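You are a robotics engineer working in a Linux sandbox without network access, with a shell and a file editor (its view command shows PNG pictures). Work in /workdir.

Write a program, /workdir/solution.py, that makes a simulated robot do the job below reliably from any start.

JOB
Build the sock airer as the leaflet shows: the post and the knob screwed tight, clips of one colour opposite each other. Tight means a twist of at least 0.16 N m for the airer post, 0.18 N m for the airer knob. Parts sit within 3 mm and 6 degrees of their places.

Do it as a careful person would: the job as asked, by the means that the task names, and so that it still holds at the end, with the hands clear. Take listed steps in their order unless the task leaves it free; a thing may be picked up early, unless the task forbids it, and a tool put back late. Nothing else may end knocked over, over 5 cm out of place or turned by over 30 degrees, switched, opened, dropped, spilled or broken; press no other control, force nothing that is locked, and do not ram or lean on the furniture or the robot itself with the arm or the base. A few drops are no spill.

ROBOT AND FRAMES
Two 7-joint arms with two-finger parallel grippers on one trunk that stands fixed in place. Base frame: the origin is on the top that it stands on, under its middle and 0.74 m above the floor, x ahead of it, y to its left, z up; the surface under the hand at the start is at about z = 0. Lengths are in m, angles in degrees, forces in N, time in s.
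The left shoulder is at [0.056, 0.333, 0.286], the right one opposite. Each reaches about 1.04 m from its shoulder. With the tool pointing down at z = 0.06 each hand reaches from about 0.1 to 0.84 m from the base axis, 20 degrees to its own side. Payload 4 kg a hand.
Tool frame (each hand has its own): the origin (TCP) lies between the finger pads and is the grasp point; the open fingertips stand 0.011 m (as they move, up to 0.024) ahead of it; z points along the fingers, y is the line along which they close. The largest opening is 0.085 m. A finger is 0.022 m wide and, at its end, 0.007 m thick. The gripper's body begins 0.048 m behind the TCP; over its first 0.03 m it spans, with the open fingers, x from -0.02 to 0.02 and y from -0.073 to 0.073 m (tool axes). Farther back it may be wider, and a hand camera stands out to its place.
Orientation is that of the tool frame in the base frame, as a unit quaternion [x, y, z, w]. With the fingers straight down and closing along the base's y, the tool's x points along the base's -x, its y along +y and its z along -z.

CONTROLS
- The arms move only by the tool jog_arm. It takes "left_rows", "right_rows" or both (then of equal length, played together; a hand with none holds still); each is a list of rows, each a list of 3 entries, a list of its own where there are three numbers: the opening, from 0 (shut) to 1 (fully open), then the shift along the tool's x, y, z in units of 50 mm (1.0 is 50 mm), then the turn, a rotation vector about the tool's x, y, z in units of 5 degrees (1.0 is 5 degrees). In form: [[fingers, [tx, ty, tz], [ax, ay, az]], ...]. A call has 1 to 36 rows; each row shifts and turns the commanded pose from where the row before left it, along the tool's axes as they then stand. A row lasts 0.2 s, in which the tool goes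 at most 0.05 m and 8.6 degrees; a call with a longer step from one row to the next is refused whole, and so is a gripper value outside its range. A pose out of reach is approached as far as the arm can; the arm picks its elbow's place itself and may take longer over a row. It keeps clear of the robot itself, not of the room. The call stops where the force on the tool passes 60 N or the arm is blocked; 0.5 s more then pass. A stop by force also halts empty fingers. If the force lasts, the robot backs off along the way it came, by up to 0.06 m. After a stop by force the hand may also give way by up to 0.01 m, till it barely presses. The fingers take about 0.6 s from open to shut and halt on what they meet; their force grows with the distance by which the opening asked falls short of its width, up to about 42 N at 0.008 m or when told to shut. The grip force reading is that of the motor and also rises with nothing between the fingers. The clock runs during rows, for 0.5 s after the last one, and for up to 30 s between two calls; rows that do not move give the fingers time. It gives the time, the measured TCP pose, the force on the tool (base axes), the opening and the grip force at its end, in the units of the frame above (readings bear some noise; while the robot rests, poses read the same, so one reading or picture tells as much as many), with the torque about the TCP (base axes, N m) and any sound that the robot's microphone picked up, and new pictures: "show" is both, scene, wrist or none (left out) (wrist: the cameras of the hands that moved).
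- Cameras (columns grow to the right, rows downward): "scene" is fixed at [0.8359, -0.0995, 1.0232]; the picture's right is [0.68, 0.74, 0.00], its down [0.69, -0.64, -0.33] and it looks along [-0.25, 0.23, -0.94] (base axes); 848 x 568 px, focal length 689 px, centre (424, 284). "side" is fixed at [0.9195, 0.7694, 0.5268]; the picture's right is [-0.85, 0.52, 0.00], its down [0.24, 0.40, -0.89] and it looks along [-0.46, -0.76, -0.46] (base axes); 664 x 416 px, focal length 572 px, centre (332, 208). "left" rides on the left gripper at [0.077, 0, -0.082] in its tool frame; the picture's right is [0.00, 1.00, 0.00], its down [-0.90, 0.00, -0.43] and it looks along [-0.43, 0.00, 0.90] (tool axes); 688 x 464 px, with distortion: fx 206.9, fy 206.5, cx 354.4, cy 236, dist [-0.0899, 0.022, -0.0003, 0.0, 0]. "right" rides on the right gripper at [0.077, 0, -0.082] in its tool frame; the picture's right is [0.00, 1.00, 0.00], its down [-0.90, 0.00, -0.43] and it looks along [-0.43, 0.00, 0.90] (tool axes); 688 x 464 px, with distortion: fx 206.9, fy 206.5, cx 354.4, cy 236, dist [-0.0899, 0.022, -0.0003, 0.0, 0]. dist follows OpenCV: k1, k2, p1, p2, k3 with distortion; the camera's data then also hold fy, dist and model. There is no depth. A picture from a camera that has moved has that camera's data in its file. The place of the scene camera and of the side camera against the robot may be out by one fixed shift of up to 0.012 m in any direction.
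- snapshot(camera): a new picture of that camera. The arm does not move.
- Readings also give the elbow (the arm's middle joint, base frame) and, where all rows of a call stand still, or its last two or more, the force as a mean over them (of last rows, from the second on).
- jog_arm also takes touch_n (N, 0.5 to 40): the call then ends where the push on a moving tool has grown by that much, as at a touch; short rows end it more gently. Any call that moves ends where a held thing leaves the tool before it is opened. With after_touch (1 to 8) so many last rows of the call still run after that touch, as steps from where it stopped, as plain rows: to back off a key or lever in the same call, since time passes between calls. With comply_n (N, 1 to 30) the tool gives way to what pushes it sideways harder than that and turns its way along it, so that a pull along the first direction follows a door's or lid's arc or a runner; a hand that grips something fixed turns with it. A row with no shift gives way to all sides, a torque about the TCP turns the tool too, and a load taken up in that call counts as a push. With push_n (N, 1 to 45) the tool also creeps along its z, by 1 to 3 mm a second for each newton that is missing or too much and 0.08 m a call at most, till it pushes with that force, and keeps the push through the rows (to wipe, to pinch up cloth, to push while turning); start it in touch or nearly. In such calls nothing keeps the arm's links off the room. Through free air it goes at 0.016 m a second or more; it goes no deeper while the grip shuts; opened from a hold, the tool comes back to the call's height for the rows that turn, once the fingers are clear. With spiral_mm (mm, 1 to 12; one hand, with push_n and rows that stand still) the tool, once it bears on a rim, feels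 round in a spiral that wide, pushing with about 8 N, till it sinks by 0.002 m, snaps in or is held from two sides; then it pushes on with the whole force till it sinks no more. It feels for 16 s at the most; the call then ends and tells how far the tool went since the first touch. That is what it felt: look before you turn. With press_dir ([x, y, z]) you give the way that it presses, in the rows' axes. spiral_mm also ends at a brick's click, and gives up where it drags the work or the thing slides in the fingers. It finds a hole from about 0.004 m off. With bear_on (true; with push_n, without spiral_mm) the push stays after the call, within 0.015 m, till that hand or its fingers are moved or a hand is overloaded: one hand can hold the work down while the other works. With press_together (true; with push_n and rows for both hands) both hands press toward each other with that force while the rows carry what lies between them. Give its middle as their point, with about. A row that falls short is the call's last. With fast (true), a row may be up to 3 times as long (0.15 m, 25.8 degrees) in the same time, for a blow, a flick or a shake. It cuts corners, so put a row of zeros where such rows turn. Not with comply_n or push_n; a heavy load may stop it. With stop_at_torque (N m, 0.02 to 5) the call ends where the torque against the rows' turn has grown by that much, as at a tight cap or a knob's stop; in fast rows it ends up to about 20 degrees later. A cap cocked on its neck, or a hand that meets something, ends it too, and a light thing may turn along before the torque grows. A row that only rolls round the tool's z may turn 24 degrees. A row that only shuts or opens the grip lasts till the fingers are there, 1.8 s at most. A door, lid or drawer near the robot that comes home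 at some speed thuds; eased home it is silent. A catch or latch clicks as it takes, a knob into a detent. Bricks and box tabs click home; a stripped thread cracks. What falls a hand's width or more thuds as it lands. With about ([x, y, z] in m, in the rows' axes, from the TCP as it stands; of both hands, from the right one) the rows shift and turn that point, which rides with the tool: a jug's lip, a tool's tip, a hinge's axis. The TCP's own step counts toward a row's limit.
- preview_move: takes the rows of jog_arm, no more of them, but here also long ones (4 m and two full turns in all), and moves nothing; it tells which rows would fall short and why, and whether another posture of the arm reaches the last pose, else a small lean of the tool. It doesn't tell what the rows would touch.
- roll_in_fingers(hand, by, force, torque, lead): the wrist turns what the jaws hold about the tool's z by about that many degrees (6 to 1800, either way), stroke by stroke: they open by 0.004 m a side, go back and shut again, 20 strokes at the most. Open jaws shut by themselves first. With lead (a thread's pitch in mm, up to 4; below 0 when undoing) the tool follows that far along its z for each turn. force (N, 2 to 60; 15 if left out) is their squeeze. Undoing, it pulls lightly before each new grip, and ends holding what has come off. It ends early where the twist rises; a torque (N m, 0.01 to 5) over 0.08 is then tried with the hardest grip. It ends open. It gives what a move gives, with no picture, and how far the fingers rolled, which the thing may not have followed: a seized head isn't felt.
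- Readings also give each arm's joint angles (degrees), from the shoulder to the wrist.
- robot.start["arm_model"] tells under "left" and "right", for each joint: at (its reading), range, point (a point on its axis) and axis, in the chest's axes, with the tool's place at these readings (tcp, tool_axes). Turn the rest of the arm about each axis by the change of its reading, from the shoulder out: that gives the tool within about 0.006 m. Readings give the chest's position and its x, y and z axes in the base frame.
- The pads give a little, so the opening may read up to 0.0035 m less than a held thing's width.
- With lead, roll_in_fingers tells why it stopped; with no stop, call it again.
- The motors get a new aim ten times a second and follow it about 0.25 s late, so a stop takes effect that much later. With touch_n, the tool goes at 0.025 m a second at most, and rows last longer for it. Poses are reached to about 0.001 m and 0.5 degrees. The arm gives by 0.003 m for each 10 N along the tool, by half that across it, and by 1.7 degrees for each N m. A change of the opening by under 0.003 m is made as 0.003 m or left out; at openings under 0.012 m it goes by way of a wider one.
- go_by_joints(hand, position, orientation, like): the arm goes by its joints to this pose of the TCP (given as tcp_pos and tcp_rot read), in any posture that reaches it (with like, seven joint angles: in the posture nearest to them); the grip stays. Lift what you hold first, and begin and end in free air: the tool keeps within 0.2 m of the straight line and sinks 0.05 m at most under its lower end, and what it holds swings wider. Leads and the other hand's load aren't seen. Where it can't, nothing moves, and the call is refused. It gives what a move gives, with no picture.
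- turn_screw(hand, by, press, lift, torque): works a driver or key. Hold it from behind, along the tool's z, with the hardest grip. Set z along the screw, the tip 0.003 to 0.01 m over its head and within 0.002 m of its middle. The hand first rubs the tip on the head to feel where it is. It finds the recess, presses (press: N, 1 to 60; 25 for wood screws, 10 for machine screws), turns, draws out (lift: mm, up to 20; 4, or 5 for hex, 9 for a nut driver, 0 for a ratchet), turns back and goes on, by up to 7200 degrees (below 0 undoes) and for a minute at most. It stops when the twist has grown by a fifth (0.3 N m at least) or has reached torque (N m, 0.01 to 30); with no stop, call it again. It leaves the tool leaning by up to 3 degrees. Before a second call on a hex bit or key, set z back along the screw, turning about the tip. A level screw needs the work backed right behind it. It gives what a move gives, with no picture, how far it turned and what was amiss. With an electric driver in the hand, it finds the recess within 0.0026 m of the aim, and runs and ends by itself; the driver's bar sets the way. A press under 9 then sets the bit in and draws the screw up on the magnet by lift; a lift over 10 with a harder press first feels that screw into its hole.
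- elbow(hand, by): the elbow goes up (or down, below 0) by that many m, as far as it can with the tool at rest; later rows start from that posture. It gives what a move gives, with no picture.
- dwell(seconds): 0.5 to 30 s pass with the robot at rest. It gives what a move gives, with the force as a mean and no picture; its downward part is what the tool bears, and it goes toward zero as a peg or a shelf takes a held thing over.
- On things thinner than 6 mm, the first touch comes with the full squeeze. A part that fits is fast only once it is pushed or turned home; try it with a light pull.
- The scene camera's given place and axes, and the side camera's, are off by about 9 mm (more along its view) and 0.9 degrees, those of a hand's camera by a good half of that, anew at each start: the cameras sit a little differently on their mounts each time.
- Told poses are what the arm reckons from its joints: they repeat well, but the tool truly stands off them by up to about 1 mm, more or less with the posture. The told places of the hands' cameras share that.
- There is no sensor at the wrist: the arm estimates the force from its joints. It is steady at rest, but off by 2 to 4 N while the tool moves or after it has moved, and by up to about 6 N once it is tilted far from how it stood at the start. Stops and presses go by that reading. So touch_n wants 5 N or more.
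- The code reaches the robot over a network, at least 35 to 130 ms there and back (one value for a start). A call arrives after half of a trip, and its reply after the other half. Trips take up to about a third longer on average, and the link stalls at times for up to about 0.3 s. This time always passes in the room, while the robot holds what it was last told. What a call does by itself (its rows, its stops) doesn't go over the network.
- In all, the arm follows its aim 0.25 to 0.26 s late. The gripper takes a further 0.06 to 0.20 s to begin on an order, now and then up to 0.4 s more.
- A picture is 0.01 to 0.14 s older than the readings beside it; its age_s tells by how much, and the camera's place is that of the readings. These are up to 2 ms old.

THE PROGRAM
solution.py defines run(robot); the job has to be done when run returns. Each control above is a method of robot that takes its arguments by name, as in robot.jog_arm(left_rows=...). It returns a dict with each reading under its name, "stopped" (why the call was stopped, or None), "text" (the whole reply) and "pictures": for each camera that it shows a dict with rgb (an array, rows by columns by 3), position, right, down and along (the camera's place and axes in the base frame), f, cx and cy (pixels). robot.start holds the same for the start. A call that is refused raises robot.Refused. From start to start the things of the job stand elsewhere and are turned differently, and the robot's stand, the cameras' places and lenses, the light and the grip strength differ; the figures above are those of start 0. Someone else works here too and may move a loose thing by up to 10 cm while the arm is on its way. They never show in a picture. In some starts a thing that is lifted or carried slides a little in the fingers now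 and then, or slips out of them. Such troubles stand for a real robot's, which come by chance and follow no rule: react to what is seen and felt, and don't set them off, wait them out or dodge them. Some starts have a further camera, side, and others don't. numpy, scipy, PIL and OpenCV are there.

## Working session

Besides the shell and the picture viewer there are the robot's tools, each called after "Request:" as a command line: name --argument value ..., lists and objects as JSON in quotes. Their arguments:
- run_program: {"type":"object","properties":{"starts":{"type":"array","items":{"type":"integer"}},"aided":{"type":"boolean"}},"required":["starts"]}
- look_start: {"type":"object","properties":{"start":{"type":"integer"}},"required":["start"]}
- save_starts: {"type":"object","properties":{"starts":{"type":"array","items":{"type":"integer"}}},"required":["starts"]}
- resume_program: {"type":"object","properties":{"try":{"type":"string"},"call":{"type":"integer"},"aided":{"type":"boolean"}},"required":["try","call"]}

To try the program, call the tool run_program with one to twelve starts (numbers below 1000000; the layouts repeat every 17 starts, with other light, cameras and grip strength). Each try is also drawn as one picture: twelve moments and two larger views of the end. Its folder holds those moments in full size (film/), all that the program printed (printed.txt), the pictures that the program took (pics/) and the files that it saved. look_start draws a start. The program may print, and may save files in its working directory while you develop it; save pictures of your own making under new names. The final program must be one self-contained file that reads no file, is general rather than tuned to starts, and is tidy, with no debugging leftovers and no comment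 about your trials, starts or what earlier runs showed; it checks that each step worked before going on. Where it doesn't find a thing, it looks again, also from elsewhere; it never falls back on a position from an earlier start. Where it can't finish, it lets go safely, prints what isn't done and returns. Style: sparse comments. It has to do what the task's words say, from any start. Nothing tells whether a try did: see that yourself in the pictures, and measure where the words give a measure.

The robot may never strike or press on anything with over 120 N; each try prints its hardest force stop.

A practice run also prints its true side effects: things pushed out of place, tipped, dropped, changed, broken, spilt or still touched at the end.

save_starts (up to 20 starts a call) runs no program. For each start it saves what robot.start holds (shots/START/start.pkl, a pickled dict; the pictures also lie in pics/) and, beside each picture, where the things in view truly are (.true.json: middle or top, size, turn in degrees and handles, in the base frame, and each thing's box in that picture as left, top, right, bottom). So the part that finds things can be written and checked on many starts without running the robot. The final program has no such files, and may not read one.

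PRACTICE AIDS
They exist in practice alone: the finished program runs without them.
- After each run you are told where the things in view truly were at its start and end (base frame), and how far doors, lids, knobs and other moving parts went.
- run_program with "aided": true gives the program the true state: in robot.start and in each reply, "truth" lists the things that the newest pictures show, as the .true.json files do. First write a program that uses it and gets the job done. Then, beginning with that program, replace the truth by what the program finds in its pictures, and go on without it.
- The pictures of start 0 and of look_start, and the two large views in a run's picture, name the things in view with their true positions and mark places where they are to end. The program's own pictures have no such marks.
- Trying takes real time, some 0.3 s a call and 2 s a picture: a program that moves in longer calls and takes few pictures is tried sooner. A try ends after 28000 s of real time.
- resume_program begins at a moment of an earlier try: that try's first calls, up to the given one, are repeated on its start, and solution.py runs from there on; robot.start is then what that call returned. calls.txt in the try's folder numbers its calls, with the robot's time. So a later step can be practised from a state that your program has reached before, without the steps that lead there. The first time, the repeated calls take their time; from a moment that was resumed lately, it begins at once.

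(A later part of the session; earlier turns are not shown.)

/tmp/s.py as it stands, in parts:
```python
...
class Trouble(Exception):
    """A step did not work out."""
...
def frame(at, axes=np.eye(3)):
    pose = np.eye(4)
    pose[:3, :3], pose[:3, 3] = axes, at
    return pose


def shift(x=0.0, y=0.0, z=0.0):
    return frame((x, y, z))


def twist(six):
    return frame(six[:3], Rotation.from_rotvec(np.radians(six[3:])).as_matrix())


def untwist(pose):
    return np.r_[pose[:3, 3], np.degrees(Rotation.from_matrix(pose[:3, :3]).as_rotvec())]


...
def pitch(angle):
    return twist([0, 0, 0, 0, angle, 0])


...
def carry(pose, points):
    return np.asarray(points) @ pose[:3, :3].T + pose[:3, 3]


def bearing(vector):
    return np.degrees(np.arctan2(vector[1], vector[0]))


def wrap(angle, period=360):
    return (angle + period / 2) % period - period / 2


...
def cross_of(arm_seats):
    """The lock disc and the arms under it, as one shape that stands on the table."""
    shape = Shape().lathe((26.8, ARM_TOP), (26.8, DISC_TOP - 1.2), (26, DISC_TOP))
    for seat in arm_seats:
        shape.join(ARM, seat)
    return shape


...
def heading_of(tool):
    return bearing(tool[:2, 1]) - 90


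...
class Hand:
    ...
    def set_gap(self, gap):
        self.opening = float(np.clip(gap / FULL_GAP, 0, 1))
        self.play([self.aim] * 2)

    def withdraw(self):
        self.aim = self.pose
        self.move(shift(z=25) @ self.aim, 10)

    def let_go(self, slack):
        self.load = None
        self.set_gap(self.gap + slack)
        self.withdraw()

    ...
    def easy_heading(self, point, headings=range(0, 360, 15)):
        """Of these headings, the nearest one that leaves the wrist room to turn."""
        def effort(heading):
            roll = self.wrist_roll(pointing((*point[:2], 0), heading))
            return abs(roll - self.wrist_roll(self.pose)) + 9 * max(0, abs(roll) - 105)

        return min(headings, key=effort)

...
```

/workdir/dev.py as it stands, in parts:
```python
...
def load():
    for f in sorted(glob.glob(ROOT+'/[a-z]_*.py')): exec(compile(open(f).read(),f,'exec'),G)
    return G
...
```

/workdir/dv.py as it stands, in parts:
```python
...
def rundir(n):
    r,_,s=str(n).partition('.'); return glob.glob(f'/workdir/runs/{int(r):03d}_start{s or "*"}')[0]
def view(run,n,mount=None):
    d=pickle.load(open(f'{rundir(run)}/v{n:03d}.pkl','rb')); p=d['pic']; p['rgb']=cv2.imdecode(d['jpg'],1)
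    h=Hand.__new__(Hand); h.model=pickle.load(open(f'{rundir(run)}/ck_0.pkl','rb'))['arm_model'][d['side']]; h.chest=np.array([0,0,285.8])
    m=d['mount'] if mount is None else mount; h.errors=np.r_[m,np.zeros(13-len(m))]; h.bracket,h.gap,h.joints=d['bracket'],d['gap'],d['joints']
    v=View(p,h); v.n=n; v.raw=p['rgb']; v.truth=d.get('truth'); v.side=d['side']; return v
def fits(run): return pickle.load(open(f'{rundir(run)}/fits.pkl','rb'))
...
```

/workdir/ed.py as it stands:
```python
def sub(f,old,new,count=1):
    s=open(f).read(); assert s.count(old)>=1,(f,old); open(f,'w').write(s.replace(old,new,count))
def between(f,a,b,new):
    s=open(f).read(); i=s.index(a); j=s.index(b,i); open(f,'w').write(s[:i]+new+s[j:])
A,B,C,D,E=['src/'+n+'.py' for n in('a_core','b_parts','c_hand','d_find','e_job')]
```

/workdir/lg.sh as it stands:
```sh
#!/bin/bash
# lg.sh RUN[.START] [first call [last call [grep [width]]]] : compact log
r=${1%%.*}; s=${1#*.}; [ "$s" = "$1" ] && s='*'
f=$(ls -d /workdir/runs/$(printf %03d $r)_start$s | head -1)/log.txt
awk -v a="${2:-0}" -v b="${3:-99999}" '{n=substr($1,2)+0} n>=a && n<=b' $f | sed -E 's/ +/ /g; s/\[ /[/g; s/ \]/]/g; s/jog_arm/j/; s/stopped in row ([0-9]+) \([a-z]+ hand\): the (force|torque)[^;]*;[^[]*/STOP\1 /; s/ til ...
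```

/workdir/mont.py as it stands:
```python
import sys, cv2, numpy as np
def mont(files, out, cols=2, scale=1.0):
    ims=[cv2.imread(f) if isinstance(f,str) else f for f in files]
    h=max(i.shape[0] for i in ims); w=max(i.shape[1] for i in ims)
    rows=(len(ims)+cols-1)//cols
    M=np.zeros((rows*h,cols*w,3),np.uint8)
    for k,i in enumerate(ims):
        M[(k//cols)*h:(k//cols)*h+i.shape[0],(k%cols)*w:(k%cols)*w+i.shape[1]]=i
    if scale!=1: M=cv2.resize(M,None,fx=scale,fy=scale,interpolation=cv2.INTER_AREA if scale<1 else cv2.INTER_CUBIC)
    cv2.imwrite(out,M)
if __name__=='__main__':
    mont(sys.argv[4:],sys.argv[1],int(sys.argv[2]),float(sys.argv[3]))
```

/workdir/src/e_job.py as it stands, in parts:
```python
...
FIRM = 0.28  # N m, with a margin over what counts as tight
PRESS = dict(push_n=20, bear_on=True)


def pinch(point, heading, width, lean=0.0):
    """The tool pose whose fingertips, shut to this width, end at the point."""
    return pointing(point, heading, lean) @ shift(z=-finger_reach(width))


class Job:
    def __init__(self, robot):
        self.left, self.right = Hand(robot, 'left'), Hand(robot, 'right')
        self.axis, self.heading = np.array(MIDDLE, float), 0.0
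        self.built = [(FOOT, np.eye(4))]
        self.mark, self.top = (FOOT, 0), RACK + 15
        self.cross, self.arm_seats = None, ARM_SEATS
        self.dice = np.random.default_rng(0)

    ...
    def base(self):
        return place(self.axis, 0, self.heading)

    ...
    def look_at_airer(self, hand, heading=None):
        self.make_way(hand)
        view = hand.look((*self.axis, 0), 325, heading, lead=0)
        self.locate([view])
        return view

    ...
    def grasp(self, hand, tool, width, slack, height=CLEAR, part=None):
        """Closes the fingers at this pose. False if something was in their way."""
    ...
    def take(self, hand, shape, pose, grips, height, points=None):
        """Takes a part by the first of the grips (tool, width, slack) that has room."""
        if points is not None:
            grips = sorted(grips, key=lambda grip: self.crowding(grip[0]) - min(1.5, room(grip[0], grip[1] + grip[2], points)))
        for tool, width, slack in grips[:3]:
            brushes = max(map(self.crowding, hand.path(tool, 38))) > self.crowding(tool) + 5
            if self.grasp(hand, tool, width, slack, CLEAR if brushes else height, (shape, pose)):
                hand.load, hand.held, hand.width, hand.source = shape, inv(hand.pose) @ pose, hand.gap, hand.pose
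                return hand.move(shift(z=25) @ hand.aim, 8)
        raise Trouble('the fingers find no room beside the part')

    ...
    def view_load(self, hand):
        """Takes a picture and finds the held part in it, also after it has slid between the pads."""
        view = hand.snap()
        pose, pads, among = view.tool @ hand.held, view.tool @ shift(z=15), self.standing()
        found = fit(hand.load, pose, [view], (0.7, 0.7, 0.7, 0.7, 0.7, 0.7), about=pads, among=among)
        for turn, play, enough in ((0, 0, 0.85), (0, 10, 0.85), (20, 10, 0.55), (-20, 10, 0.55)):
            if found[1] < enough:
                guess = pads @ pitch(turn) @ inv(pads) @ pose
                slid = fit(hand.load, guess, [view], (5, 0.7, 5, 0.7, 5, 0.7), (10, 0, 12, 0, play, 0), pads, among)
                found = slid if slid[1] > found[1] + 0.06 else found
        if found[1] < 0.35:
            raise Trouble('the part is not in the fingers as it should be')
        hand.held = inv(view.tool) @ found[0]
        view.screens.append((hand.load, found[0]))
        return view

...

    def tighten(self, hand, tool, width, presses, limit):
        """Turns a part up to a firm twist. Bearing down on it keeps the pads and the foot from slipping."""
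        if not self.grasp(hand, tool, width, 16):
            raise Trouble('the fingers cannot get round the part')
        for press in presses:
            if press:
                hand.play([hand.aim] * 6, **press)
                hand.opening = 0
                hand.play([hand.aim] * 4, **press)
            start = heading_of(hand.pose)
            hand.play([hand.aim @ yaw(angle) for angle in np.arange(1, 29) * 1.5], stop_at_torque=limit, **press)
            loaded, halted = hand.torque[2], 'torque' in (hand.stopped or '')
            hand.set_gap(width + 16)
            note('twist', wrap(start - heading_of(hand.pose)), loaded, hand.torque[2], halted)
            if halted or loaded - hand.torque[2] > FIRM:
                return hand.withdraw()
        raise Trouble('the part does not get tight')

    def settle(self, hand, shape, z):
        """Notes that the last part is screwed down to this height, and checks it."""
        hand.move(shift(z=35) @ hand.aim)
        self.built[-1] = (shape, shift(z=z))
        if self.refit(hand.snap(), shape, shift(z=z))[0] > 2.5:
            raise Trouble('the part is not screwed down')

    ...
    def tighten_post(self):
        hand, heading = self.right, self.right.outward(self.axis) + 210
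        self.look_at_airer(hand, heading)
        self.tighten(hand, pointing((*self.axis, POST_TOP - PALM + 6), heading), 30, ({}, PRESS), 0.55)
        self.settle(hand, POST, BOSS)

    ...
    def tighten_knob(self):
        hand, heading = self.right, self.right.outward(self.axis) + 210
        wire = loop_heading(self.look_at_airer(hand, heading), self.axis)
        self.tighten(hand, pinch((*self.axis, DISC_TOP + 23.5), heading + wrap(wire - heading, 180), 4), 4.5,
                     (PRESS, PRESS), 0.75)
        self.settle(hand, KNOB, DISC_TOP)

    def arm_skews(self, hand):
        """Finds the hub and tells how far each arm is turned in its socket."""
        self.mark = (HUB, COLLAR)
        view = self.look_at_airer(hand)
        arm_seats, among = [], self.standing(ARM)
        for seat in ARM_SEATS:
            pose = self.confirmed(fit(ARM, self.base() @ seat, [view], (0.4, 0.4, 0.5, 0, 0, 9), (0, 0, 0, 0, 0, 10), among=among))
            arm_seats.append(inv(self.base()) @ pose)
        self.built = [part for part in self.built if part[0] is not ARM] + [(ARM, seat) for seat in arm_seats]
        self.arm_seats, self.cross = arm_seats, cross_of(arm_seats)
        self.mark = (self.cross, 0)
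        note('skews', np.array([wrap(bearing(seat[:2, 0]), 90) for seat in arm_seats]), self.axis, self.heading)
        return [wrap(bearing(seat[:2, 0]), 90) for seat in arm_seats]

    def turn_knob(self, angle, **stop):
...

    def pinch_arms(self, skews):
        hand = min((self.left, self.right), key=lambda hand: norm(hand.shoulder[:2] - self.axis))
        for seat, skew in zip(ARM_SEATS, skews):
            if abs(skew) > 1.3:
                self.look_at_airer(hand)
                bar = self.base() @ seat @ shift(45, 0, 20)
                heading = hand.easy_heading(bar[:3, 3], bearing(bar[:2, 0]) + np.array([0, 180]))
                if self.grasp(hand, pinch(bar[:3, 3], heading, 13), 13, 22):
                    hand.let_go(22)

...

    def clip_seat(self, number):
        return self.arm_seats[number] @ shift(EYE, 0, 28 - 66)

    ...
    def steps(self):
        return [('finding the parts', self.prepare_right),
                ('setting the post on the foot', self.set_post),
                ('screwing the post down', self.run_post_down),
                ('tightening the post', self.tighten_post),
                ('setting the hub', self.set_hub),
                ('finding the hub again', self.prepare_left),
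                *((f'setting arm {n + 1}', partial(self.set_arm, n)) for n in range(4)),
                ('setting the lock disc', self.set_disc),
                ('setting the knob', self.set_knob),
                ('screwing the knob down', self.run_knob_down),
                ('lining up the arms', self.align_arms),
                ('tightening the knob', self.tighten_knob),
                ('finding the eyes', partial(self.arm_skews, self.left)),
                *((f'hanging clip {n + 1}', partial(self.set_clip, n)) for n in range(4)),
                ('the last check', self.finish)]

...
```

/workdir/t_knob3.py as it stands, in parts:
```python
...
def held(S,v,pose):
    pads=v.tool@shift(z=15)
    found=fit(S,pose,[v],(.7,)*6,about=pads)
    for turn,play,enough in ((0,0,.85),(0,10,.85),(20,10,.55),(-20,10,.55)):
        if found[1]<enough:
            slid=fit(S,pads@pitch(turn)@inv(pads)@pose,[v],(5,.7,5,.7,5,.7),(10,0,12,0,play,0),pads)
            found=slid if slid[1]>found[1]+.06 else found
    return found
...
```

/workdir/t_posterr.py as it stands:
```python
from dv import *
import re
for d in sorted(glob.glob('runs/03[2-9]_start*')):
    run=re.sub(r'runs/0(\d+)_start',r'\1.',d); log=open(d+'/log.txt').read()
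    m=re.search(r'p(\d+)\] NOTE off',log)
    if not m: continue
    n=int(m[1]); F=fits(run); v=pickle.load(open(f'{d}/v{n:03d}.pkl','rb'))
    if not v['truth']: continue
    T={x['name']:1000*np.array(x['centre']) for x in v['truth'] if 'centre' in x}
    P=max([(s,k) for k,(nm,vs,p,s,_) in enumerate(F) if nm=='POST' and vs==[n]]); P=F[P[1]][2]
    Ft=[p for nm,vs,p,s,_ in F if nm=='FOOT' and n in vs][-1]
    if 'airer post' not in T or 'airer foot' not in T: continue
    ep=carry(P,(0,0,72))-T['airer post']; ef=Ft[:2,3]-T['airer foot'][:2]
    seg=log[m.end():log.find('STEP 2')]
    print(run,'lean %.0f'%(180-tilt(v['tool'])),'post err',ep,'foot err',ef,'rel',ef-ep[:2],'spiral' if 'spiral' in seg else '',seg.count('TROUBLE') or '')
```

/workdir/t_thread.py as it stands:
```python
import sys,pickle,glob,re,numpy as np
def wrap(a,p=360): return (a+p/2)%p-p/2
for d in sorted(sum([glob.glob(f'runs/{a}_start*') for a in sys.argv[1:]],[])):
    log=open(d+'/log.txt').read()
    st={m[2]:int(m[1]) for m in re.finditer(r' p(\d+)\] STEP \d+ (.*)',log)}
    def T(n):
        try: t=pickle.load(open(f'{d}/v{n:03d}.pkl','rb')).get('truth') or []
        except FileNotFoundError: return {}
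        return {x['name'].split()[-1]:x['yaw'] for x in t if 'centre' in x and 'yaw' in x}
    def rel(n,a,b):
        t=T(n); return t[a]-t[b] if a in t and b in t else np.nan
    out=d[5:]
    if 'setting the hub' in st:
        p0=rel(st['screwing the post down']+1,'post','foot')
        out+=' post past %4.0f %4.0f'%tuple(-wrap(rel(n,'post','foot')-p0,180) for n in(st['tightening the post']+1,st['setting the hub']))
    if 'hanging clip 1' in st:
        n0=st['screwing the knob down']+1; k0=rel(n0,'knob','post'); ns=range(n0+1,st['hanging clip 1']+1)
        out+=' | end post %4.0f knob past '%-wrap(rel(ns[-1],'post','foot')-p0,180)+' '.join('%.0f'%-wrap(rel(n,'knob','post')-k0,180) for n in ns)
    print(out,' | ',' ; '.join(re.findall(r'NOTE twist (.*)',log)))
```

```bash
cd /workdir; ./lg.sh 36.36 550 575 . 210; ./lg.sh 36.36 44 62 'j |NOTE|go_' 200
```

```text
[550 t979 p101] j r 12 [435.3 -85.8 242.8] F [-0.7, 0.8, -0.6] Tz -0.07 w 43.50 q [28 22 -7 91 3 67 33] 
[552 t980 p102] fit CROSS [102] 0.90 [461.35 -14.9 0.12] hd -4.50 d [-0.18 -0.13 0.12 0. 0. -0.]
[553 t982 p102] j r 2 [435.2 -85.5 242.7] F [-0.7, 0.8, -0.6] Tz -0.06 w 20.50 q [28 22 -7 91 3 67 33] 
[554 t984 p102] j r 11 [462.4 -12.2 242.] F [-2.0, 0.1, -0.5] Tz 0.03 w 20.50 q [25 33 -23 77 13 73 98] 
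[555 t986 p102] j r 2 [462.3 -12.3 232.9] F [0.0, 1.1, 0.1] Tz 0.02 w 20.50 q [25 33 -23 78 13 72 98] 
[556 t988 p102] j r 10 {'touch_n': 7} [462.2 -12.7 204.3] F [0.4, 1.2, 1.1] Tz 0.20 w 20.50 q [25 35 -23 81 14 68 97] 
[557 t989 p102] j r 2 [461.1 -14. 204.1] F [-2.4, -1.9, 0.5] Tz 0.20 w 4.00 q [25 35 -23 81 14 68 98] 
[558 t991 p102] j r 6 {'push_n': 20, 'bear_on': True} [461.1 -14. 204.] F [-6.7, -4.8, 21.1] Tz 0.19 w 4.00 q [24 34 -23 81 14 67 97] 
[559 t993 p102] j r 4 {'push_n': 20, 'bear_on': True} [461.1 -14. 204.] F [-6.8, -4.9, 21.2] Tz 0.18 w 4.00 q [25 34 -23 81 14 67 97] 
[560 t999 p102] j r 28 {'stop_at_torque': 0.75, 'push_n': 20, 'bear_on': True} [462.4 -13.6 201.6] F [-8.4, -2.8, 21.4] Tz 0.52 w 4.50 q [30 33 -13 82 8 66 62] 
[561 t1000 p102] j r 2 [464.3 -13.3 198.7] F [-2.7, 0.3, 14.8] Tz 0.07 w 26.70 q [30 34 -13 82 8 66 61] 
[561 t1000 p102] NOTE twist 41.80 0.52 0.07 False
[562 t1001 p102] j r 4 [465. -14.8 201.6] F [0.9, 1.1, 2.0] Tz 0.10 w 20.50 q [30 33 -13 81 8 66 61] stopped in row 2 (right hand): the held thing left the tool; the commanded pose is now the measured one
[562 t1001 p102] NOTE TROUBLE the right hand was stopped: stopped in row 2 (right hand): the held thing left the tool; the commanded pose is now the measured one
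[565 t1005 p102] j r 4 [465. -14.6 226.7] F [-0.5, 1.5, -1.8] Tz -0.05 w 20.50 q [30 32 -13 78 8 70 61] 
[566 t1006 p102] j r 2 [465.2 -14.4 234.2] F [0.1, 0.5, -0.2] Tz 0.00 w 20.50 q [30 32 -13 78 7 71 61] 
[567 t1008 p102] j r 6 [434.6 -87.4 242.2] F [-0.8, 0.7, 1.5] Tz -0.08 w 20.50 q [29 22 -6 91 2 66 34] 
[569 t1009 p103] fit CROSS [103] 0.27 [460.84 -14.25 0.25] hd -3.83 d [-0.57 0.61 0.25 0. 0. 0.67]
[569 t1009 p103] fit CROSS [103] 0.28 [460.87 -14.26 0.18] hd -7.46 d [-0.53 0.6 0.18 0. 0. -2.96]
[569 t1009 p103] fit CROSS [103] 0.45 [460.55 -15.44 -0.14] hd -27.78 d [-0.76 -0.6 -0.14 0. 0. -23.28]
[569 t1009 p103] fit CROSS [103] 0.28 [460.88 -14.26 0.18] hd -7.45 d [-0.52 -1.11 0.18 0. 0. -2.95]
[569 t1009 p103] NOTE TROUBLE the airer is not where it was
[572 t1014 p103] j r 2 [435.8 -87.6 242.1] F [0.7, 0.7, 0.1] Tz -0.10 w 20.50 q [29 22 -6 91 2 67 34] 
[574 t1015 p104] fit CROSS [104] 0.25 [460.64 -14.1 0.32] hd -4.32 d [-0.77 0.74 0.32 0. 0. 0.18]
[574 t1015 p104] fit CROSS [104] 0.26 [460.69 -14.1 0.23] hd -7.34 d [-0.72 0.75 0.23 0. 0. -2.84]
[574 t1015 p104] fit CROSS [104] 0.44 [459.73 -15.69 -0.06] hd -28.31 d [-1.56 -0.91 -0.06 0. 0. -23.8]
[574 t1015 p104] fit CROSS [104] 0.26 [460.7 -14.09 0.23] hd -7.34 d [-0.71 -0.96 0.23 0. 0. -2.84]
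[574 t1015 p104] NOTE TROUBLE the airer is not where it was
[44 t56 p11] j r 2 [482.5 -220.4 109.6] F [-0.5, 0.7, -1.0] Tz -0.08 w 37.50 q [49 40 54 106 -40 55 -67] 
[45 t58 p11] j r 6 [489. -293.6 109.1] F [0.8, -0.5, -1.2] Tz -0.07 w 37.50 q [22 39 42 102 -42 64 -31] 
[46 t59 p11] j r 3 [489.2 -294. 58.7] F [0.9, 1.1, -0.3] Tz 0.03 w 37.50 q [20 44 38 104 -47 58 -26] 
[49 t63 p12] j r 10 {'touch_n': 7} [488.2 -294.1 31.4] F [-0.2, 0.1, -0.2] Tz 0.14 w 37.50 q [18 48 37 105 -50 56 -23] 
[50 t65 p12] j r 2 [488.1 -294.2 31.5] F [-0.3, 0.2, 0.1] Tz 0.15 w 29.50 q [18 48 37 105 -50 56 -23] 
[51 t66 p12] j r 5 [488.1 -294.1 56.2] F [0.2, 0.0, -2.5] Tz -0.08 w 29.50 q [20 45 38 104 -48 58 -25] 
[52 t68 p12] j r 5 [487.5 -295.4 199.6] F [-0.5, -0.3, -1.3] Tz 0.07 w 0.00 q [25 31 46 96 -35 75 -38] stopped in row 5 (right hand): the held thing left the tool; the commanded pose is now the measur
[52 t68 p12] NOTE TROUBLE the part has left the right hand
[55 t72 p12] j r 2 [487.6 -295.3 199.5] F [-0.1, 0.1, -1.3] Tz 0.12 w 12.00 q [25 31 46 96 -35 75 -38] 
[56 t73 p12] j r 4 [487.2 -295.4 224.9] F [-0.3, -0.1, -1.1] Tz -0.14 w 12.00 q [25 30 46 94 -34 78 -40] 
[57 t74 p12] j r 2 [487.1 -295.6 234.1] F [-0.6, -1.0, -1.3] Tz -0.11 w 12.00 q [25 29 47 93 -33 79 -41] 
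[58 t76 p12] j r 10 [395.5 25.6 262.2] F [0.0, 0.0, -0.8] Tz 0.02 w 12.00 q [70 29 37 81 -18 76 -61] 
[60 t78 p13] NOTE sits -0.29 0.57 0.46
[61 t79 p13] j r 3 [371. -19.5 262.9] F [-0.6, 0.6, 0.0] Tz 0.01 w 12.00 q [74 23 42 91 -16 72 -74] 
```

```bash
cd /workdir; grep -n "EXP" runs/036_start36/log.txt | cut -c1-130; n=$(grep "EXP eased" runs/036_start36/log.txt | tail -1 | sed -E 's/\[([0-9]+) .*/\1/'); ./lg.sh 36.36 $n $((n+24)) 'j |NOTE|CROSS|HUB' 170; python3 t_thread.py 036 | cut -c1-150
```

```text
516:[445 t822 p87] EXP rundown foot -174 post -82 hub 97 disc 119 knob 140 [0, 0, -1, -1]
536:[461 t847 p89] EXP eased foot -173 post -81 hub 98 disc 124 knob -99 [0, 0, 0, -1]
554:[475 t866 p91] EXP skewed foot -173 post -81 hub 99 disc 125 knob -99 [-1, 0, 0, 3]
572:[489 t884 p93] EXP pinched foot -173 post -81 hub 96 disc 124 knob -99 [3, 3, 3, 3]
591:[504 t908 p95] EXP redone foot -174 post -82 hub 91 disc 114 knob 149 [0, -1, 0, -6]
610:[519 t930 p97] EXP eased foot -174 post -82 hub 91 disc 121 knob -93 [0, -1, 0, -3]
628:[533 t950 p99] EXP pinched foot -174 post -82 hub 87 disc 120 knob -93 [4, 3, 3, 3]
648:[549 t975 p101] EXP redone foot -176 post -84 hub 85 disc 114 knob 147 [3, 2, 3, 3]
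[519 t930 p97] fit HUB [97] 1.00 [460.67 -13.3 117.89] hd 1.07 d [0.19 -0. -0.11 0. 0. -0.01]
[519 t930 p97] NOTE skews [-3.07 0.22 -1.15 -0.24] [460.67 -13.3] 1.07
[520 t931 p97] j r 3 [501.7 -79.3 242.4] F [-1.2, 0.9, -0.2] Tz 0.00 w 43.50 q [15 32 -24 78 14 73 80] 
[522 t932 p98] fit CROSS [98] 0.87 [460.46 -13.59 -0.24] hd 1.06 d [-0.21 -0.29 -0.24 0. 0. -0.01]
[523 t934 p98] j r 2 [501.6 -79.2 242.3] F [-1.2, 0.9, -0.2] Tz 0.02 w 35.50 q [15 32 -24 78 14 73 80] 
[524 t938 p98] j r 16 [522. -14.6 241.7] F [-1.1, 0.4, -0.5] Tz 0.09 w 35.50 q [36 37 4 66 -2 77 -32] 
[525 t939 p98] j r 3 [522.6 -14.9 191.] F [-0.4, 2.0, 0.4] Tz 0.10 w 35.50 q [36 39 3 72 -2 69 -32] 
[526 t941 p98] j r 10 {'touch_n': 7} [522.8 -14.6 163.1] F [-1.0, 1.4, 1.6] Tz 0.19 w 35.50 q [36 41 3 74 -2 65 -32] 
[527 t943 p98] j r 2 [522.8 -14.6 163.] F [-0.6, 2.1, 1.1] Tz 0.14 w 13.20 q [36 41 3 74 -2 65 -32] 
[528 t944 p98] j r 2 [522.8 -14.6 162.9] F [-0.5, 1.7, 1.1] Tz 0.17 w 35.20 q [36 41 3 74 -2 65 -32] 
[529 t946 p98] j r 4 [522.4 -15. 188.1] F [-0.8, 0.8, 0.7] Tz -0.06 w 35.20 q [36 39 3 72 -2 69 -32] 
[530 t947 p98] j r 3 [522.2 -14.9 234.6] F [0.2, 1.2, 0.2] Tz -0.05 w 35.20 q [36 37 3 67 -2 76 -32] 
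[531 t948 p98] j r 5 [382.5 -16.3 242.2] F [0.8, 1.5, 0.1] Tz 0.11 w 35.20 q [45 22 2 91 -1 67 -43] 
[533 t950 p99] fit HUB [99] 0.95 [460.89 -13.24 118.05] hd -2.41 d [0.43 0.34 0.05 0. 0. -3.47]
[533 t950 p99] NOTE skews [2.71 2.97 2.26 3.09] [460.89 -13.24] -2.41
[534 t953 p99] j r 13 [474.1 -87.7 241.7] F [-1.1, 0.3, 0.8] Tz 0.08 w 35.20 q [20 27 -16 84 8 70 62] 
[536 t954 p100] fit CROSS [100] 0.89 [460.63 -13.06 -0.39] hd -2.46 d [-0.27 0.17 -0.39 0. 0. -0.05]
[537 t956 p100] j r 2 [473.9 -87.2 241.8] F [-1.3, 0.1, 1.1] Tz 0.08 w 44.00 q [20 27 -16 84 8 70 62] 
[538 t957 p100] j r 3 [462.4 -13.1 241.6] F [0.1, 0.8, 0.0] Tz 0.01 w 44.00 q [28 32 -17 77 9 73 53] 
[539 t958 p100] j r 2 [462.4 -13.8 214.] F [-1.6, 1.5, -0.8] Tz 0.11 w 44.00 q [28 33 -17 80 10 68 53] 
[540 t960 p100] j r 10 {'touch_n': 7} [462.5 -13.7 185.5] F [-0.8, 0.2, 0.8] Tz 0.19 w 44.00 q [28 35 -16 83 10 64 52] 
[541 t962 p100] j r 2 [462. -13.7 185.8] F [-1.0, -0.2, 0.4] Tz 0.19 w 29.30 q [28 35 -16 83 10 64 52] 
[542 t967 p100] j r 24 [460.8 -15.6 185.7] F [3.8, 2.9, 1.2] Tz -0.01 w 29.30 q [46 33 13 85 -8 63 -53] 
[543 t969 p100] j r 2 [462.1 -15.4 185.6] F [-0.3, 1.3, 2.0] Tz -0.04 w 43.50 q [46 33 13 85 -8 63 -53] 
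036_start22 post past  -15   -1 | end post   -0 knob past -3 -3 58 58 58 58 58 58 -6 -6 55 55 -6 -6 28 28  |  25.78 -0.19 -0.02 True ; 41.83 0.51 -0.0
036_start23 post past  -15   -0 | end post   -0 knob past -1 -1 60 60 60 60 60 60 60 60 2 2 63 63 -0 -0 33 33  |  42.17 0.41 0.14 False ; 1.28 0.09 0.
036_start24 post past  -15   -0 | end post   -0 knob past 1 1 63 63 63 63 63 63 -0 -0 63 63 3 3 24 24  |  41.93 0.55 -0.05 False ; 41.56 0.44 0.00 Fal
036_start26 post past  -15   -1 | end post   -1 knob past -6 -6 54 54 54 54 54 54 -8 -8 54 54 54 54 -8 -8 50 50  |  42.20 0.46 -0.07 False ; 41.49 0.5
036_start28 post past  -16   -0 | end post   -1 knob past -5 -5 55 55 55 55 55 55 -13 -13 46 46 -20 -20 19 19  |  24.49 -0.22 -0.10 True ; 41.63 0.29 
036_start29 post past  -15   -1 | end post   -1 knob past -7 -7 53 53 53 53 53 53 -10 -10 50 50 50 50 50 -15 -15 17 17  |  42.02 0.07 -0.10 False ; 2.
036_start33 post past  -15    1 | end post   -0 knob past 7 7 68 68 65 65 65 65 65 3 3 63 63 63 65 65 5 5 36 36  |  42.32 0.50 0.01 False ; 41.84 0.61
036_start34 post past  -16   -0 | end post   -0 knob past -2 -2 61 61 61 61 61 61 1 1 60 60 -0 -0 31 31  |  41.94 0.18 -0.02 False ; 0.83 -0.13 -0.06 
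036_start35 post past  -12   -0 | end post   -0 knob past -4 -4 56 56 56 56 56 56 -1 -1 58 58 58 58 58 3 3 20 20  |  28.37 0.15 0.19 True ; 27.55 0.57
036_start36 post past   -9   -0  |  41.99 0.35 0.16 False ; 7.60 0.09 0.13 True ; 41.80 0.52 0.07 False
```

```bash
cd /workdir; python3 t_posterr.py | grep "^36"; grep -c "NOTE spiral" runs/036*/log.txt | tr '\n' ' '; ./lg.sh 36.26 56 80 'fit|NOTE' 150 | head -30; python3 dv.py 36.26 13 14 15 16
```

```text
36.22 lean 72 post err [-0.06  1.41  0.35] foot err [-0.54  0.72] rel [-0.48 -0.69]  
36.23 lean 72 post err [0.3  0.74 0.06] foot err [0.78 0.34] rel [ 0.48 -0.4 ]  
36.24 lean 1 post err [-0.37 -0.79 -0.59] foot err [-0.62 -0.28] rel [-0.25  0.51]  
36.26 lean 72 post err [ 0.    1.46 -1.04] foot err [ 0.06 -0.24] rel [ 0.05 -1.7 ]  
36.28 lean 73 post err [ 1.9   0.14 -1.64] foot err [ 1.93 -1.08] rel [ 0.03 -1.22]  
36.29 lean 72 post err [ 0.75  0.78 -1.47] foot err [0.36 0.53] rel [-0.39 -0.25]  
36.33 lean 73 post err [-0.31  1.74 -0.49] foot err [0.15 0.87] rel [ 0.45 -0.88]  
36.34 lean 72 post err [-0.38  1.29  0.61] foot err [-0.16  1.26] rel [ 0.22 -0.03]  
36.35 lean 72 post err [0.23 1.6  0.49] foot err [0.8  0.94] rel [ 0.57 -0.67]  
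36.36 lean 69 post err [-1.05  2.41  0.62] foot err [0.02 1.72] rel [ 1.07 -0.69]  
runs/036_start22/log.txt:0 runs/036_start23/log.txt:0 runs/036_start24/log.txt:1 runs/036_start26/log.txt:0 runs/036_start28/log.txt:0 runs/036_start29/log.txt:0 runs/036_start33/log.txt:1 runs/036_start34/log.txt:1 runs/036_start35/log.txt:0 runs/036_start36/log.txt:1 [58 t81 p13] fit POST [13] 0.44 [627.35 -117.15 106.75] tilt 0.53 hd 110.30 d [0.76 -0.55 0.02 -0.14 -0.43 0.]
[58 t81 p13] fit POST [13] 0.58 [626.75 -115.29 100.47] tilt 0.50 hd 110.30 d [2.73 -0.6 -6.26 -0.18 -0.34 0.]
[58 t81 p13] fit POST [13] 0.58 [626.75 -115.29 100.47] tilt 0.50 hd 110.30 d [2.73 -0.6 -6.26 -0.18 -0.34 0.]
[58 t81 p13] fit FOOT [13] 0.89 [496.68 -6.82 -0.26] hd 0.00 d [0.45 0.21 -0.26 0. 0. 0.]
[62 t86 p14] fit POST [14] 0.58 [468.94 -177.22 107.32] tilt 0.09 hd 110.47 d [0.02 -0.14 0.04 0.01 -0.01 -0.]
[62 t86 p14] fit POST [14] 0.53 [468.52 -176.3 104.54] tilt 0.40 hd 110.47 d [1.02 -0.07 -2.73 0. -0.4 -0.01]
[62 t86 p14] fit POST [14] 0.58 [468.96 -177.26 107.46] tilt 0.11 hd 110.47 d [-0.03 -0.15 0.18 0.01 -0.07 -0.]
[62 t86 p14] fit FOOT [14] 0.86 [496.98 -6.95 -0.32] hd 0.00 d [0.3 -0.13 -0.32 0. 0. 0.]
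[66 t91 p15] fit POST [15] 0.55 [490.59 8.9 57.76] tilt 0.19 hd 109.98 d [0.09 -0.02 -0.07 -0.15 -0.13 0.]
[66 t91 p15] fit POST [15] 0.81 [490.92 7.63 62.69] tilt 1.62 hd 109.94 d [-1.22 0.13 4.86 0.96 -1.03 -0.03]
[66 t91 p15] fit POST [15] 0.81 [490.92 7.63 62.69] tilt 1.62 hd 109.94 d [-1.22 0.13 4.86 0.96 -1.03 -0.03]
[66 t91 p15] fit FOOT [13, 14, 15] 0.82 [497.02 -7.26 0.07] hd 0.00 d [0.04 -0.31 0.07 0. 0. 0.]
[70 t97 p16] fit POST [16] 0.79 [497.96 -7.3 47.89] tilt 0.15 hd 109.96 d [0.05 -0.01 0.07 0.01 -0.07 -0.]
[70 t97 p16] fit POST [16] 0.79 [497.96 -7.3 47.96] tilt 0.20 hd 109.96 d [0.06 -0.01 0.15 0.01 -0.12 0.]
[70 t97 p16] fit POST [16] 0.79 [497.96 -7.3 47.96] tilt 0.20 hd 109.96 d [0.06 -0.01 0.15 0.01 -0.12 0.]
[70 t97 p16] fit FOOT [13, 14, 15, 16] 0.82 [497.06 -7.24 0.05] hd 0.00 d [0.04 0.02 0.05 0. 0. 0.]
[70 t97 p16] NOTE off [-0.38 -0.83 0.89 -0.04 -0.14 -0.18]
[75 t108 p17] fit POST [17] 0.78 [497.07 -6.8 31.93] tilt 0.33 hd 109.91 d [-0.02 -0.17 0.04 -0.1 0.04 0.]
[75 t108 p17] fit POST [17] 0.78 [497.07 -6.8 31.92] tilt 0.33 hd 109.91 d [-0.02 -0.17 0.04 -0.1 0.05 0.]
[75 t108 p17] fit POST [17] 0.78 [497.07 -6.8 31.92] tilt 0.33 hd 109.91 d [-0.02 -0.17 0.04 -0.1 0.05 0.]
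[75 t108 p17] NOTE depth -1.00 [-0.17 0.88] 0.33
```

View /workdir/view/a.png

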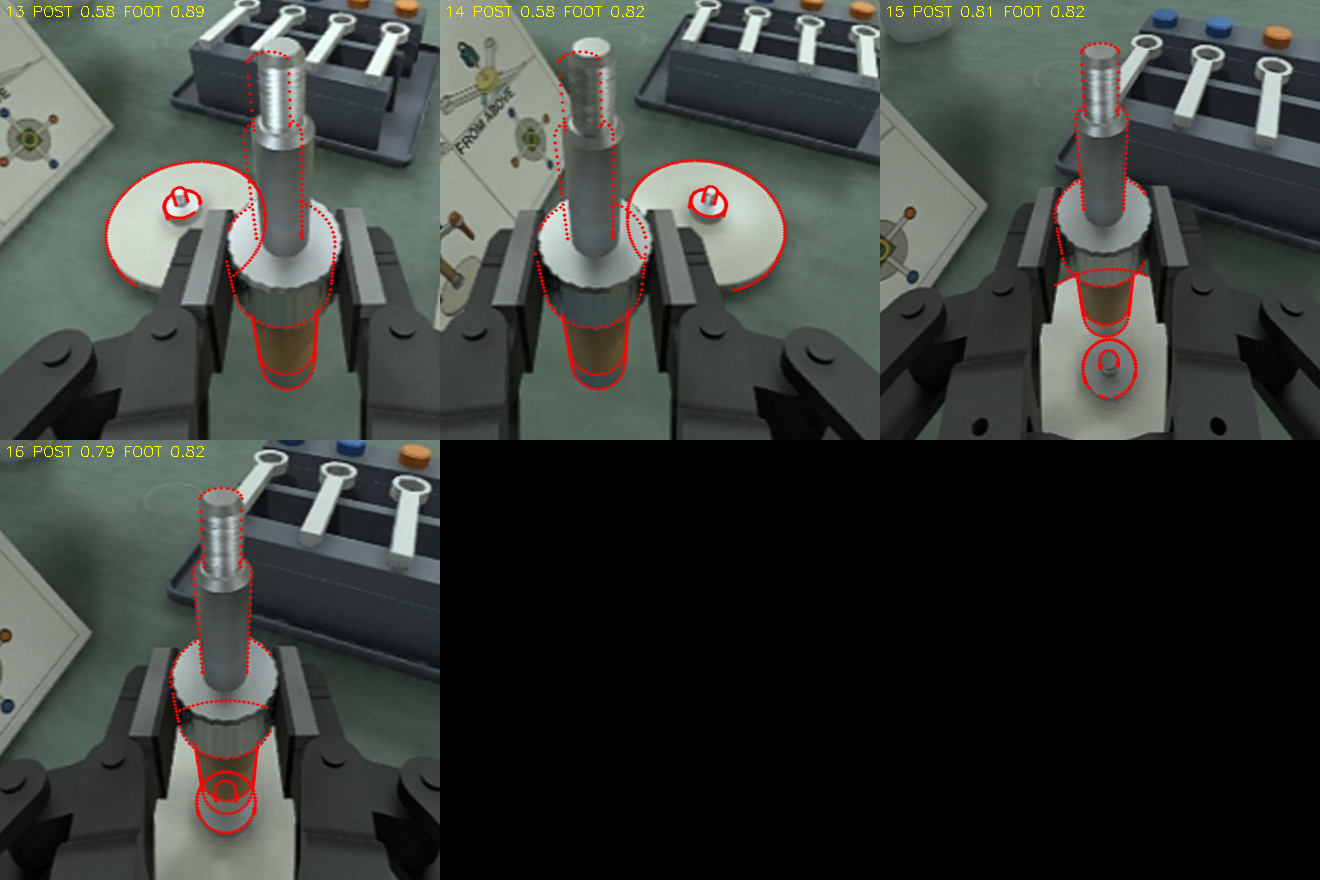

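```bash
cd /workdir; for s in 24 33 34 36; do grep -E "STEP|NOTE spiral|NOTE depth|NOTE off" runs/036_start$s/log.txt | grep -B3 -A1 "NOTE spiral" | cut -c1-120; echo; done
cat > t_load.py <<'E'
# replays view_load on saved views: old support vs new
from dv import *
import re
W={'POST':(22,30),'HUB':(56,),'ARM':(13,),'DISC':(54,),'KNOB':(30,),'CLIP':(26,)}
class H: pass
job=Job.__new__(Job); job.built=[]; job.axis=np.zeros(2); job.heading=0
rows={}
for run in sys.argv[1:]:
    F=fits(run); seen=set()
    for k,(name,vs,p,s,p0) in enumerate(F):
        if len(vs)!=1 or vs[0] in seen: continue
        seen.add(vs[0]); d=pickle.load(open(f'{rundir(run)}/v{vs[0]:03d}.pkl','rb'))
        if name not in W or min(abs(d['gap']-w) for w in W[name])>2 or norm(p0[:3,3]-d['tool'][:3,3])>130: continue
        old=(p,s)
        for nm,v2,p2,s2,_ in F[k+1:k+6]:
            if nm==name and v2==vs and s2>old[1]+.06: old=(p2,s2)
        v=view(run,vs[0]); h=H(); h.snap=lambda:v; h.load=globals()[name]; h.held=inv(v.tool)@p0
        t=time.time()
        try: job.view_load(h)
        except Trouble: print(run,vs,name,'TROUBLE'); continue
        new=v.tool@h.held; v.screens.pop(); s1=fit(h.load,new,[v],[.01]*6)[1]; s0=fit(h.load,old[0],[v],[.01]*6)[1]
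        dd=untwist(inv(old[0])@new); rows.setdefault(name,[]).append((s0,s1,time.time()-t))
        if abs(s1-s0)>.08 or norm(dd[:2])>1: print(run,vs,name,'%.2f -> %.2f'%(s0,s1),dd)
for k,r in rows.items(): print(k,len(r),np.mean(r,0),np.min(r,0)[:2])
E
python3 - <<'E'
from ed import *
between(E,"        found = fit(hand.load, pose, [view], (0.7,","        if found[1] < 0.35:",'''        found = fit(hand.load, pose, [view], (0.7, 0.7, 0.7, 0.7, 0.7, 0.7), about=pads, among=among)
        for turn, sigma, span, enough in IN_HAND_SEARCH:
            if found[1] < enough:
                guess = pads @ pitch(turn) @ inv(pads) @ found[0]
                slid = fit(hand.load, guess, [view], sigma, span, pads, among)
                found = slid if slid[1] > found[1] + 0.06 else found
''')
sub(E,"PRESS = dict(push_n=20, bear_on=True)\n","""PRESS = dict(push_n=20, bear_on=True)
ALONG_PADS, ACROSS_PADS = (5, 0.7, 5, 0.7, 5, 0.7), (0.7, 2, 0.7, 2, 0.7, 2)
IN_HAND_SEARCH = [  # turn of the guess, doubt, span, and the support that makes the search needless
    (0, ALONG_PADS, (10, 0, 12, 0, 0, 0), 0.85), (0, ACROSS_PADS, (0, 3, 0, 2.5, 0, 2.5), 0.85),
    (0, ALONG_PADS, (10, 0, 12, 0, 10, 0), 0.85), (20, ALONG_PADS, (10, 0, 12, 0, 10, 0), 0.55),
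    (-20, ALONG_PADS, (10, 0, 12, 0, 10, 0), 0.55)]
""")
E
time python3 t_load.py 36.26 36.22 36.36 36.33 36.28
```

```text
[244 t433 p50] STEP 8 setting arm 3
[269 t468 p55] NOTE off [ 0.42 -0.58 -0.05 -0.01  0.19 -1.43]
[273 t476 p56] NOTE depth 16.03 [ 0.25 -0.62] 0.35
[274 t481 p56] NOTE spiral stopped in row 5 (left hand): it sank and bears again, or is held from two sides; the command
[276 t482 p57] NOTE depth -0.62 [-0.71 -0.78] 0.39

[269 t482 p55] NOTE off [-0.15 -0.54  0.03  0.08 -0.02 -1.67]
[272 t484 p56] NOTE off [-0.42 -0.46 -0.06  0.1   0.04 -0.27]
[277 t494 p57] NOTE depth 16.13 [-0.25 -0.54] 0.07
[278 t513 p57] NOTE spiral None
[280 t514 p58] NOTE depth -0.40 [-1.95 -1.84] 0.69

[114 t260 p21] STEP 4 setting the hub
[138 t293 p26] NOTE off [ 0.02 -0.01  0.3  -0.34 -0.19 -0.15]
[143 t305 p27] NOTE depth 36.63 [-0.14 -0.34] 0.18
[144 t316 p27] NOTE spiral stopped in row 5 (right hand): it sank and bears again, or is held from two sides; the comman
[146 t317 p28] NOTE depth 1.02 [-1.02 -1.44] 1.65

[144 t292 p27] STEP 4 setting the hub
[168 t325 p32] NOTE off [ 0.44  0.34  0.48  0.03 -0.14 -0.16]
[173 t337 p33] NOTE depth 36.85 [0.69 0.29] 0.24
[174 t342 p33] NOTE spiral stopped in row 5 (right hand): it sank and bears again, or is held from two sides; the comman
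[176 t343 p34] NOTE depth -0.03 [0.45 0.03] 0.28

36.26 [14] POST 0.56 -> 0.83 [-1.23  0.1   4.77  0.95 -0.96 -0.01]
36.26 [101] CLIP 0.75 -> 0.70 [-2.83  0.53  1.09  0.32  1.43 -0.52]
36.22 [12] POST 0.65 -> 0.78 [ 0.    0.35  0.55  0.35 -0.59 -0.04]
36.33 [63] ARM 0.76 -> 0.68 [-0.62 -0.05  3.02 -0.    1.36  0.04]
POST 26 [0.74 0.76 0.4 ] [0.56 0.58]
HUB 16 [0.86 0.86 0.18] [0.73 0.73]
ARM 66 [0.83 0.83 0.19] [0.71 0.68]
DISC 15 [0.88 0.88 0.1 ] [0.82 0.81]
KNOB 17 [0.75 0.75 0.16] [0.68 0.68]
CLIP 53 [0.75 0.75 0.22] [0.54 0.61]
real	0m54.522s
user	0m54.447s
sys	0m0.744s
```

```bash
cd /workdir; cat > t_load2.py <<'E'
from dv import *
W={'POST':(22,30),'HUB':(56,),'ARM':(13,),'DISC':(54,),'KNOB':(30,),'CLIP':(26,)}
MID={'POST':79,'HUB':10,'ARM':23,'DISC':5,'KNOB':10,'CLIP':72}
R={}
for run in sys.argv[1:]:
    F=fits(run); seen=set(); groups=[]
    for k,(name,vs,p,s,p0) in enumerate(F):
        if len(vs)!=1 or vs[0] in seen: continue
        seen.add(vs[0]); d=pickle.load(open(f'{rundir(run)}/v{vs[0]:03d}.pkl','rb'))
        if name not in W or min(abs(d['gap']-w) for w in W[name])>2 or norm(p0[:3,3]-d['tool'][:3,3])>130: continue
        old=(p,s)
        for nm,v2,p2,s2,_ in F[k+1:k+6]:
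            if nm==name and v2==vs and s2>old[1]+.06: old=(p2,s2)
        lat=lambda q:(carry(inv(d['tool'])@q,(0,0,MID[name]))[1],np.degrees((inv(d['tool'])@q)[1,2]))
        if groups and groups[-1][0]==name and groups[-1][1]==vs[0]-1: groups[-1][1]=vs[0]; groups[-1][3]=groups[-1][3]+[(old[1],lat(old[0]))]
        else: groups.append([name,vs[0],lat(p0),[(old[1],lat(old[0]))]])
    for name,n,a,b in groups: R.setdefault(name,[]).append((*a,*max(b[:3])[1]))
for k,r in R.items():
    r=np.array(r); print(k,len(r),'final rms',np.sqrt((r[:,2:]**2).mean(0)),'final-initial rms',np.sqrt(((r[:,2:]-r[:,:2])**2).mean(0)),'mean final',r[:,2:].mean(0))
E
python3 t_load2.py $(ls -d runs/036* | sed -E 's/.*start/36./')
```

```text
POST 10 final rms [0.69 0.19] final-initial rms [1.11 0.32] mean final [0.52 0.09]
HUB 10 final rms [0.65 0.17] final-initial rms [0.52 0.18] mean final [ 0.46 -0.07]
ARM 40 final rms [0.28 0.19] final-initial rms [0.57 0.08] mean final [-0.08  0.  ]
DISC 10 final rms [0.66 0.14] final-initial rms [0.71 0.18] mean final [ 0.49 -0.03]
KNOB 10 final rms [0.64 0.22] final-initial rms [0.74 0.24] mean final [0.45 0.02]
CLIP 36 final rms [0.21 0.38] final-initial rms [0.39 0.33] mean final [ 0.03 -0.11]
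```

```bash
cd /workdir; python3 - <<'E'
from ed import *
between(E,"        found = fit(hand.load, pose, [view], (0.7,","        if found[1] < 0.35:",'''        found = fit(hand.load, pose, [view], (0.7, 0.7, 0.7, 0.7, 0.7, 0.7), about=pads, among=among)
        for turn, aside, play, enough in ((0, 1.5, 0, 0.85), (0, 0, 10, 0.85), (20, 0, 10, 0.55), (-20, 0, 10, 0.55)):
            if found[1] < enough:
                guess = pads @ pitch(turn) @ inv(pads) @ pose
                slid = fit(hand.load, guess, [view], (5, 1, 5, 0.7, 5, 0.7), (10, aside, 12, 0, play, 0), pads, among)
                found = slid if slid[1] > found[1] + 0.06 else found
''')
between(E,"ALONG_PADS, ACROSS_PADS =","\n\ndef pinch(","")
sub(E,"class Job:",'''def centred(held):
    """Closing pads push and turn a part till its axis lies midway between them."""
    turn = Rotation.align_vectors([held[:3, 2] * (1, 0, 1)], [held[:3, 2]])[0].as_matrix()
    return frame(held[:3, 3] * (1, 0, 1), turn @ held[:3, :3])


class Job:''')
sub(E,"hand.load, hand.held, hand.width, hand.source = shape, inv(hand.pose) @ pose, hand.gap, hand.pose","hand.load, hand.held, hand.width, hand.source = shape, centred(inv(hand.pose) @ pose), hand.gap, hand.pose")
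sub('t_load.py',"h.held=inv(v.tool)@p0\n","h.held=inv(v.tool)@p0\n        if last!=(name,vs[0]-1): h.held=centred(h.held)\n        last=(name,vs[0])\n")
sub('t_load.py',"seen=set()","seen=set(); last=None")
# knob
between(E,"    def tighten(self, hand","    def settle(",'''    def tighten(self, hand, tool, width, presses, limit):
        """Turns a part up to a firm twist. Bearing down on it keeps the pads and the foot from slipping."""
        if not self.grasp(hand, tool, width, 16):
            raise Trouble('the fingers cannot get round the part')
        for press in presses:
            if press:
                hand.play([hand.aim] * 6, **press)
                hand.opening = 0
                hand.play([hand.aim] * 4, **press)
            start = heading_of(hand.pose)
            hand.play([hand.aim @ yaw(angle) for angle in np.arange(1, 29) * 1.5], stop_at_torque=limit, **press)
            loaded, halted = hand.torque[2], 'torque' in (hand.stopped or '')
            hand.set_gap(46)
            note('twist', wrap(start - heading_of(hand.pose)), loaded, hand.torque[2], halted)
            if halted or loaded - hand.torque[2] > FIRM:
                return hand.withdraw()
        raise Trouble('the part does not get tight')

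''')
sub(E,"4), 4.5,\n                     (PRESS, PRESS), 0.75)","4), 4.5,\n                     [PRESS], 0.75)")
sub(E,"30, ({}, PRESS), 0.55)","30, [{}, PRESS], 0.55)")
sub(E,"""        self.arm_seats, self.cross = arm_seats, cross_of(arm_seats)
        self.mark = (self.cross, 0)
""","""        self.arm_seats = arm_seats
""")
between(E,"    def pinch_arms(","    def clip_seat(",'''    def pinch_eyes(self, skews):
        hand = min((self.left, self.right), key=lambda hand: norm(hand.shoulder[:2] - self.axis))
        for seat, skew in zip(ARM_SEATS, skews):
            if abs(skew) > 1.3:
                self.look_at_airer(hand)
                eye = self.base() @ seat @ shift(EYE, 0, 17)
                heading = hand.easy_heading(eye[:3, 3], bearing(eye[:2, 0]) + np.array([0, 180]))
                if self.grasp(hand, pinch(eye[:3, 3], heading, 28), 28, 30):
                    hand.let_go(20)

    def align_arms(self):
        """The knob can drag the arms round in their sockets. Then it is eased, and they are pinched back."""
        for allowed in (2.6, 3, 3):
            if np.abs(self.arm_skews(self.right)).max() < allowed:
                break
            self.turn_knob(-120)
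            self.pinch_eyes(self.arm_skews(self.right))
            self.turn_knob(120)

    def find_eyes(self):
        self.arm_skews(self.left)
        self.cross = cross_of(self.arm_seats)
        self.mark = (self.cross, 0)

''')
sub(E,"partial(self.arm_skews, self.left)","self.find_eyes")
E
sed -n '/^PRESS/,/^class/p' src/e_job.py; time python3 t_load.py 36.26 36.22 36.36 36.33 36.28 35.26
```

```text
PRESS = dict(push_n=20, bear_on=True)


def pinch(point, heading, width, lean=0.0):
    """The tool pose whose fingertips, shut to this width, end at the point."""
    return pointing(point, heading, lean) @ shift(z=-finger_reach(width))


def centred(held):
    """Closing pads push and turn a part till its axis lies midway between them."""
    turn = Rotation.align_vectors([held[:3, 2] * (1, 0, 1)], [held[:3, 2]])[0].as_matrix()
    return frame(held[:3, 3] * (1, 0, 1), turn @ held[:3, :3])


class Job:
36.26 [13] POST 0.58 -> 0.79 [-1.22 -0.    5.03  1.02 -1.15  0.  ]
36.26 [14] POST 0.56 -> 0.84 [-1.23  0.07  4.74  0.92 -0.93 -0.01]
36.22 [12] POST 0.65 -> 0.78 [ 0.01  0.31  0.53  0.32 -0.58  0.4 ]
36.33 [122] CLIP 0.71 -> 0.72 [-0.02  1.29  0.03  0.89 -0.03 -0.14]
35.26 [13] POST 0.65 -> 0.76 [-1.29 -0.19  4.88  0.15 -0.58 -0.01]
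POST 30 [0.74 0.77 0.34] [0.56 0.64]
HUB 19 [0.86 0.86 0.16] [0.73 0.73]
ARM 79 [0.84 0.84 0.16] [0.71 0.71]
DISC 18 [0.87 0.87 0.1 ] [0.82 0.81]
KNOB 20 [0.76 0.76 0.14] [0.68 0.68]
CLIP 53 [0.75 0.75 0.18] [0.54 0.61]
real	0m54.024s
user	0m54.524s
sys	0m0.762s
```

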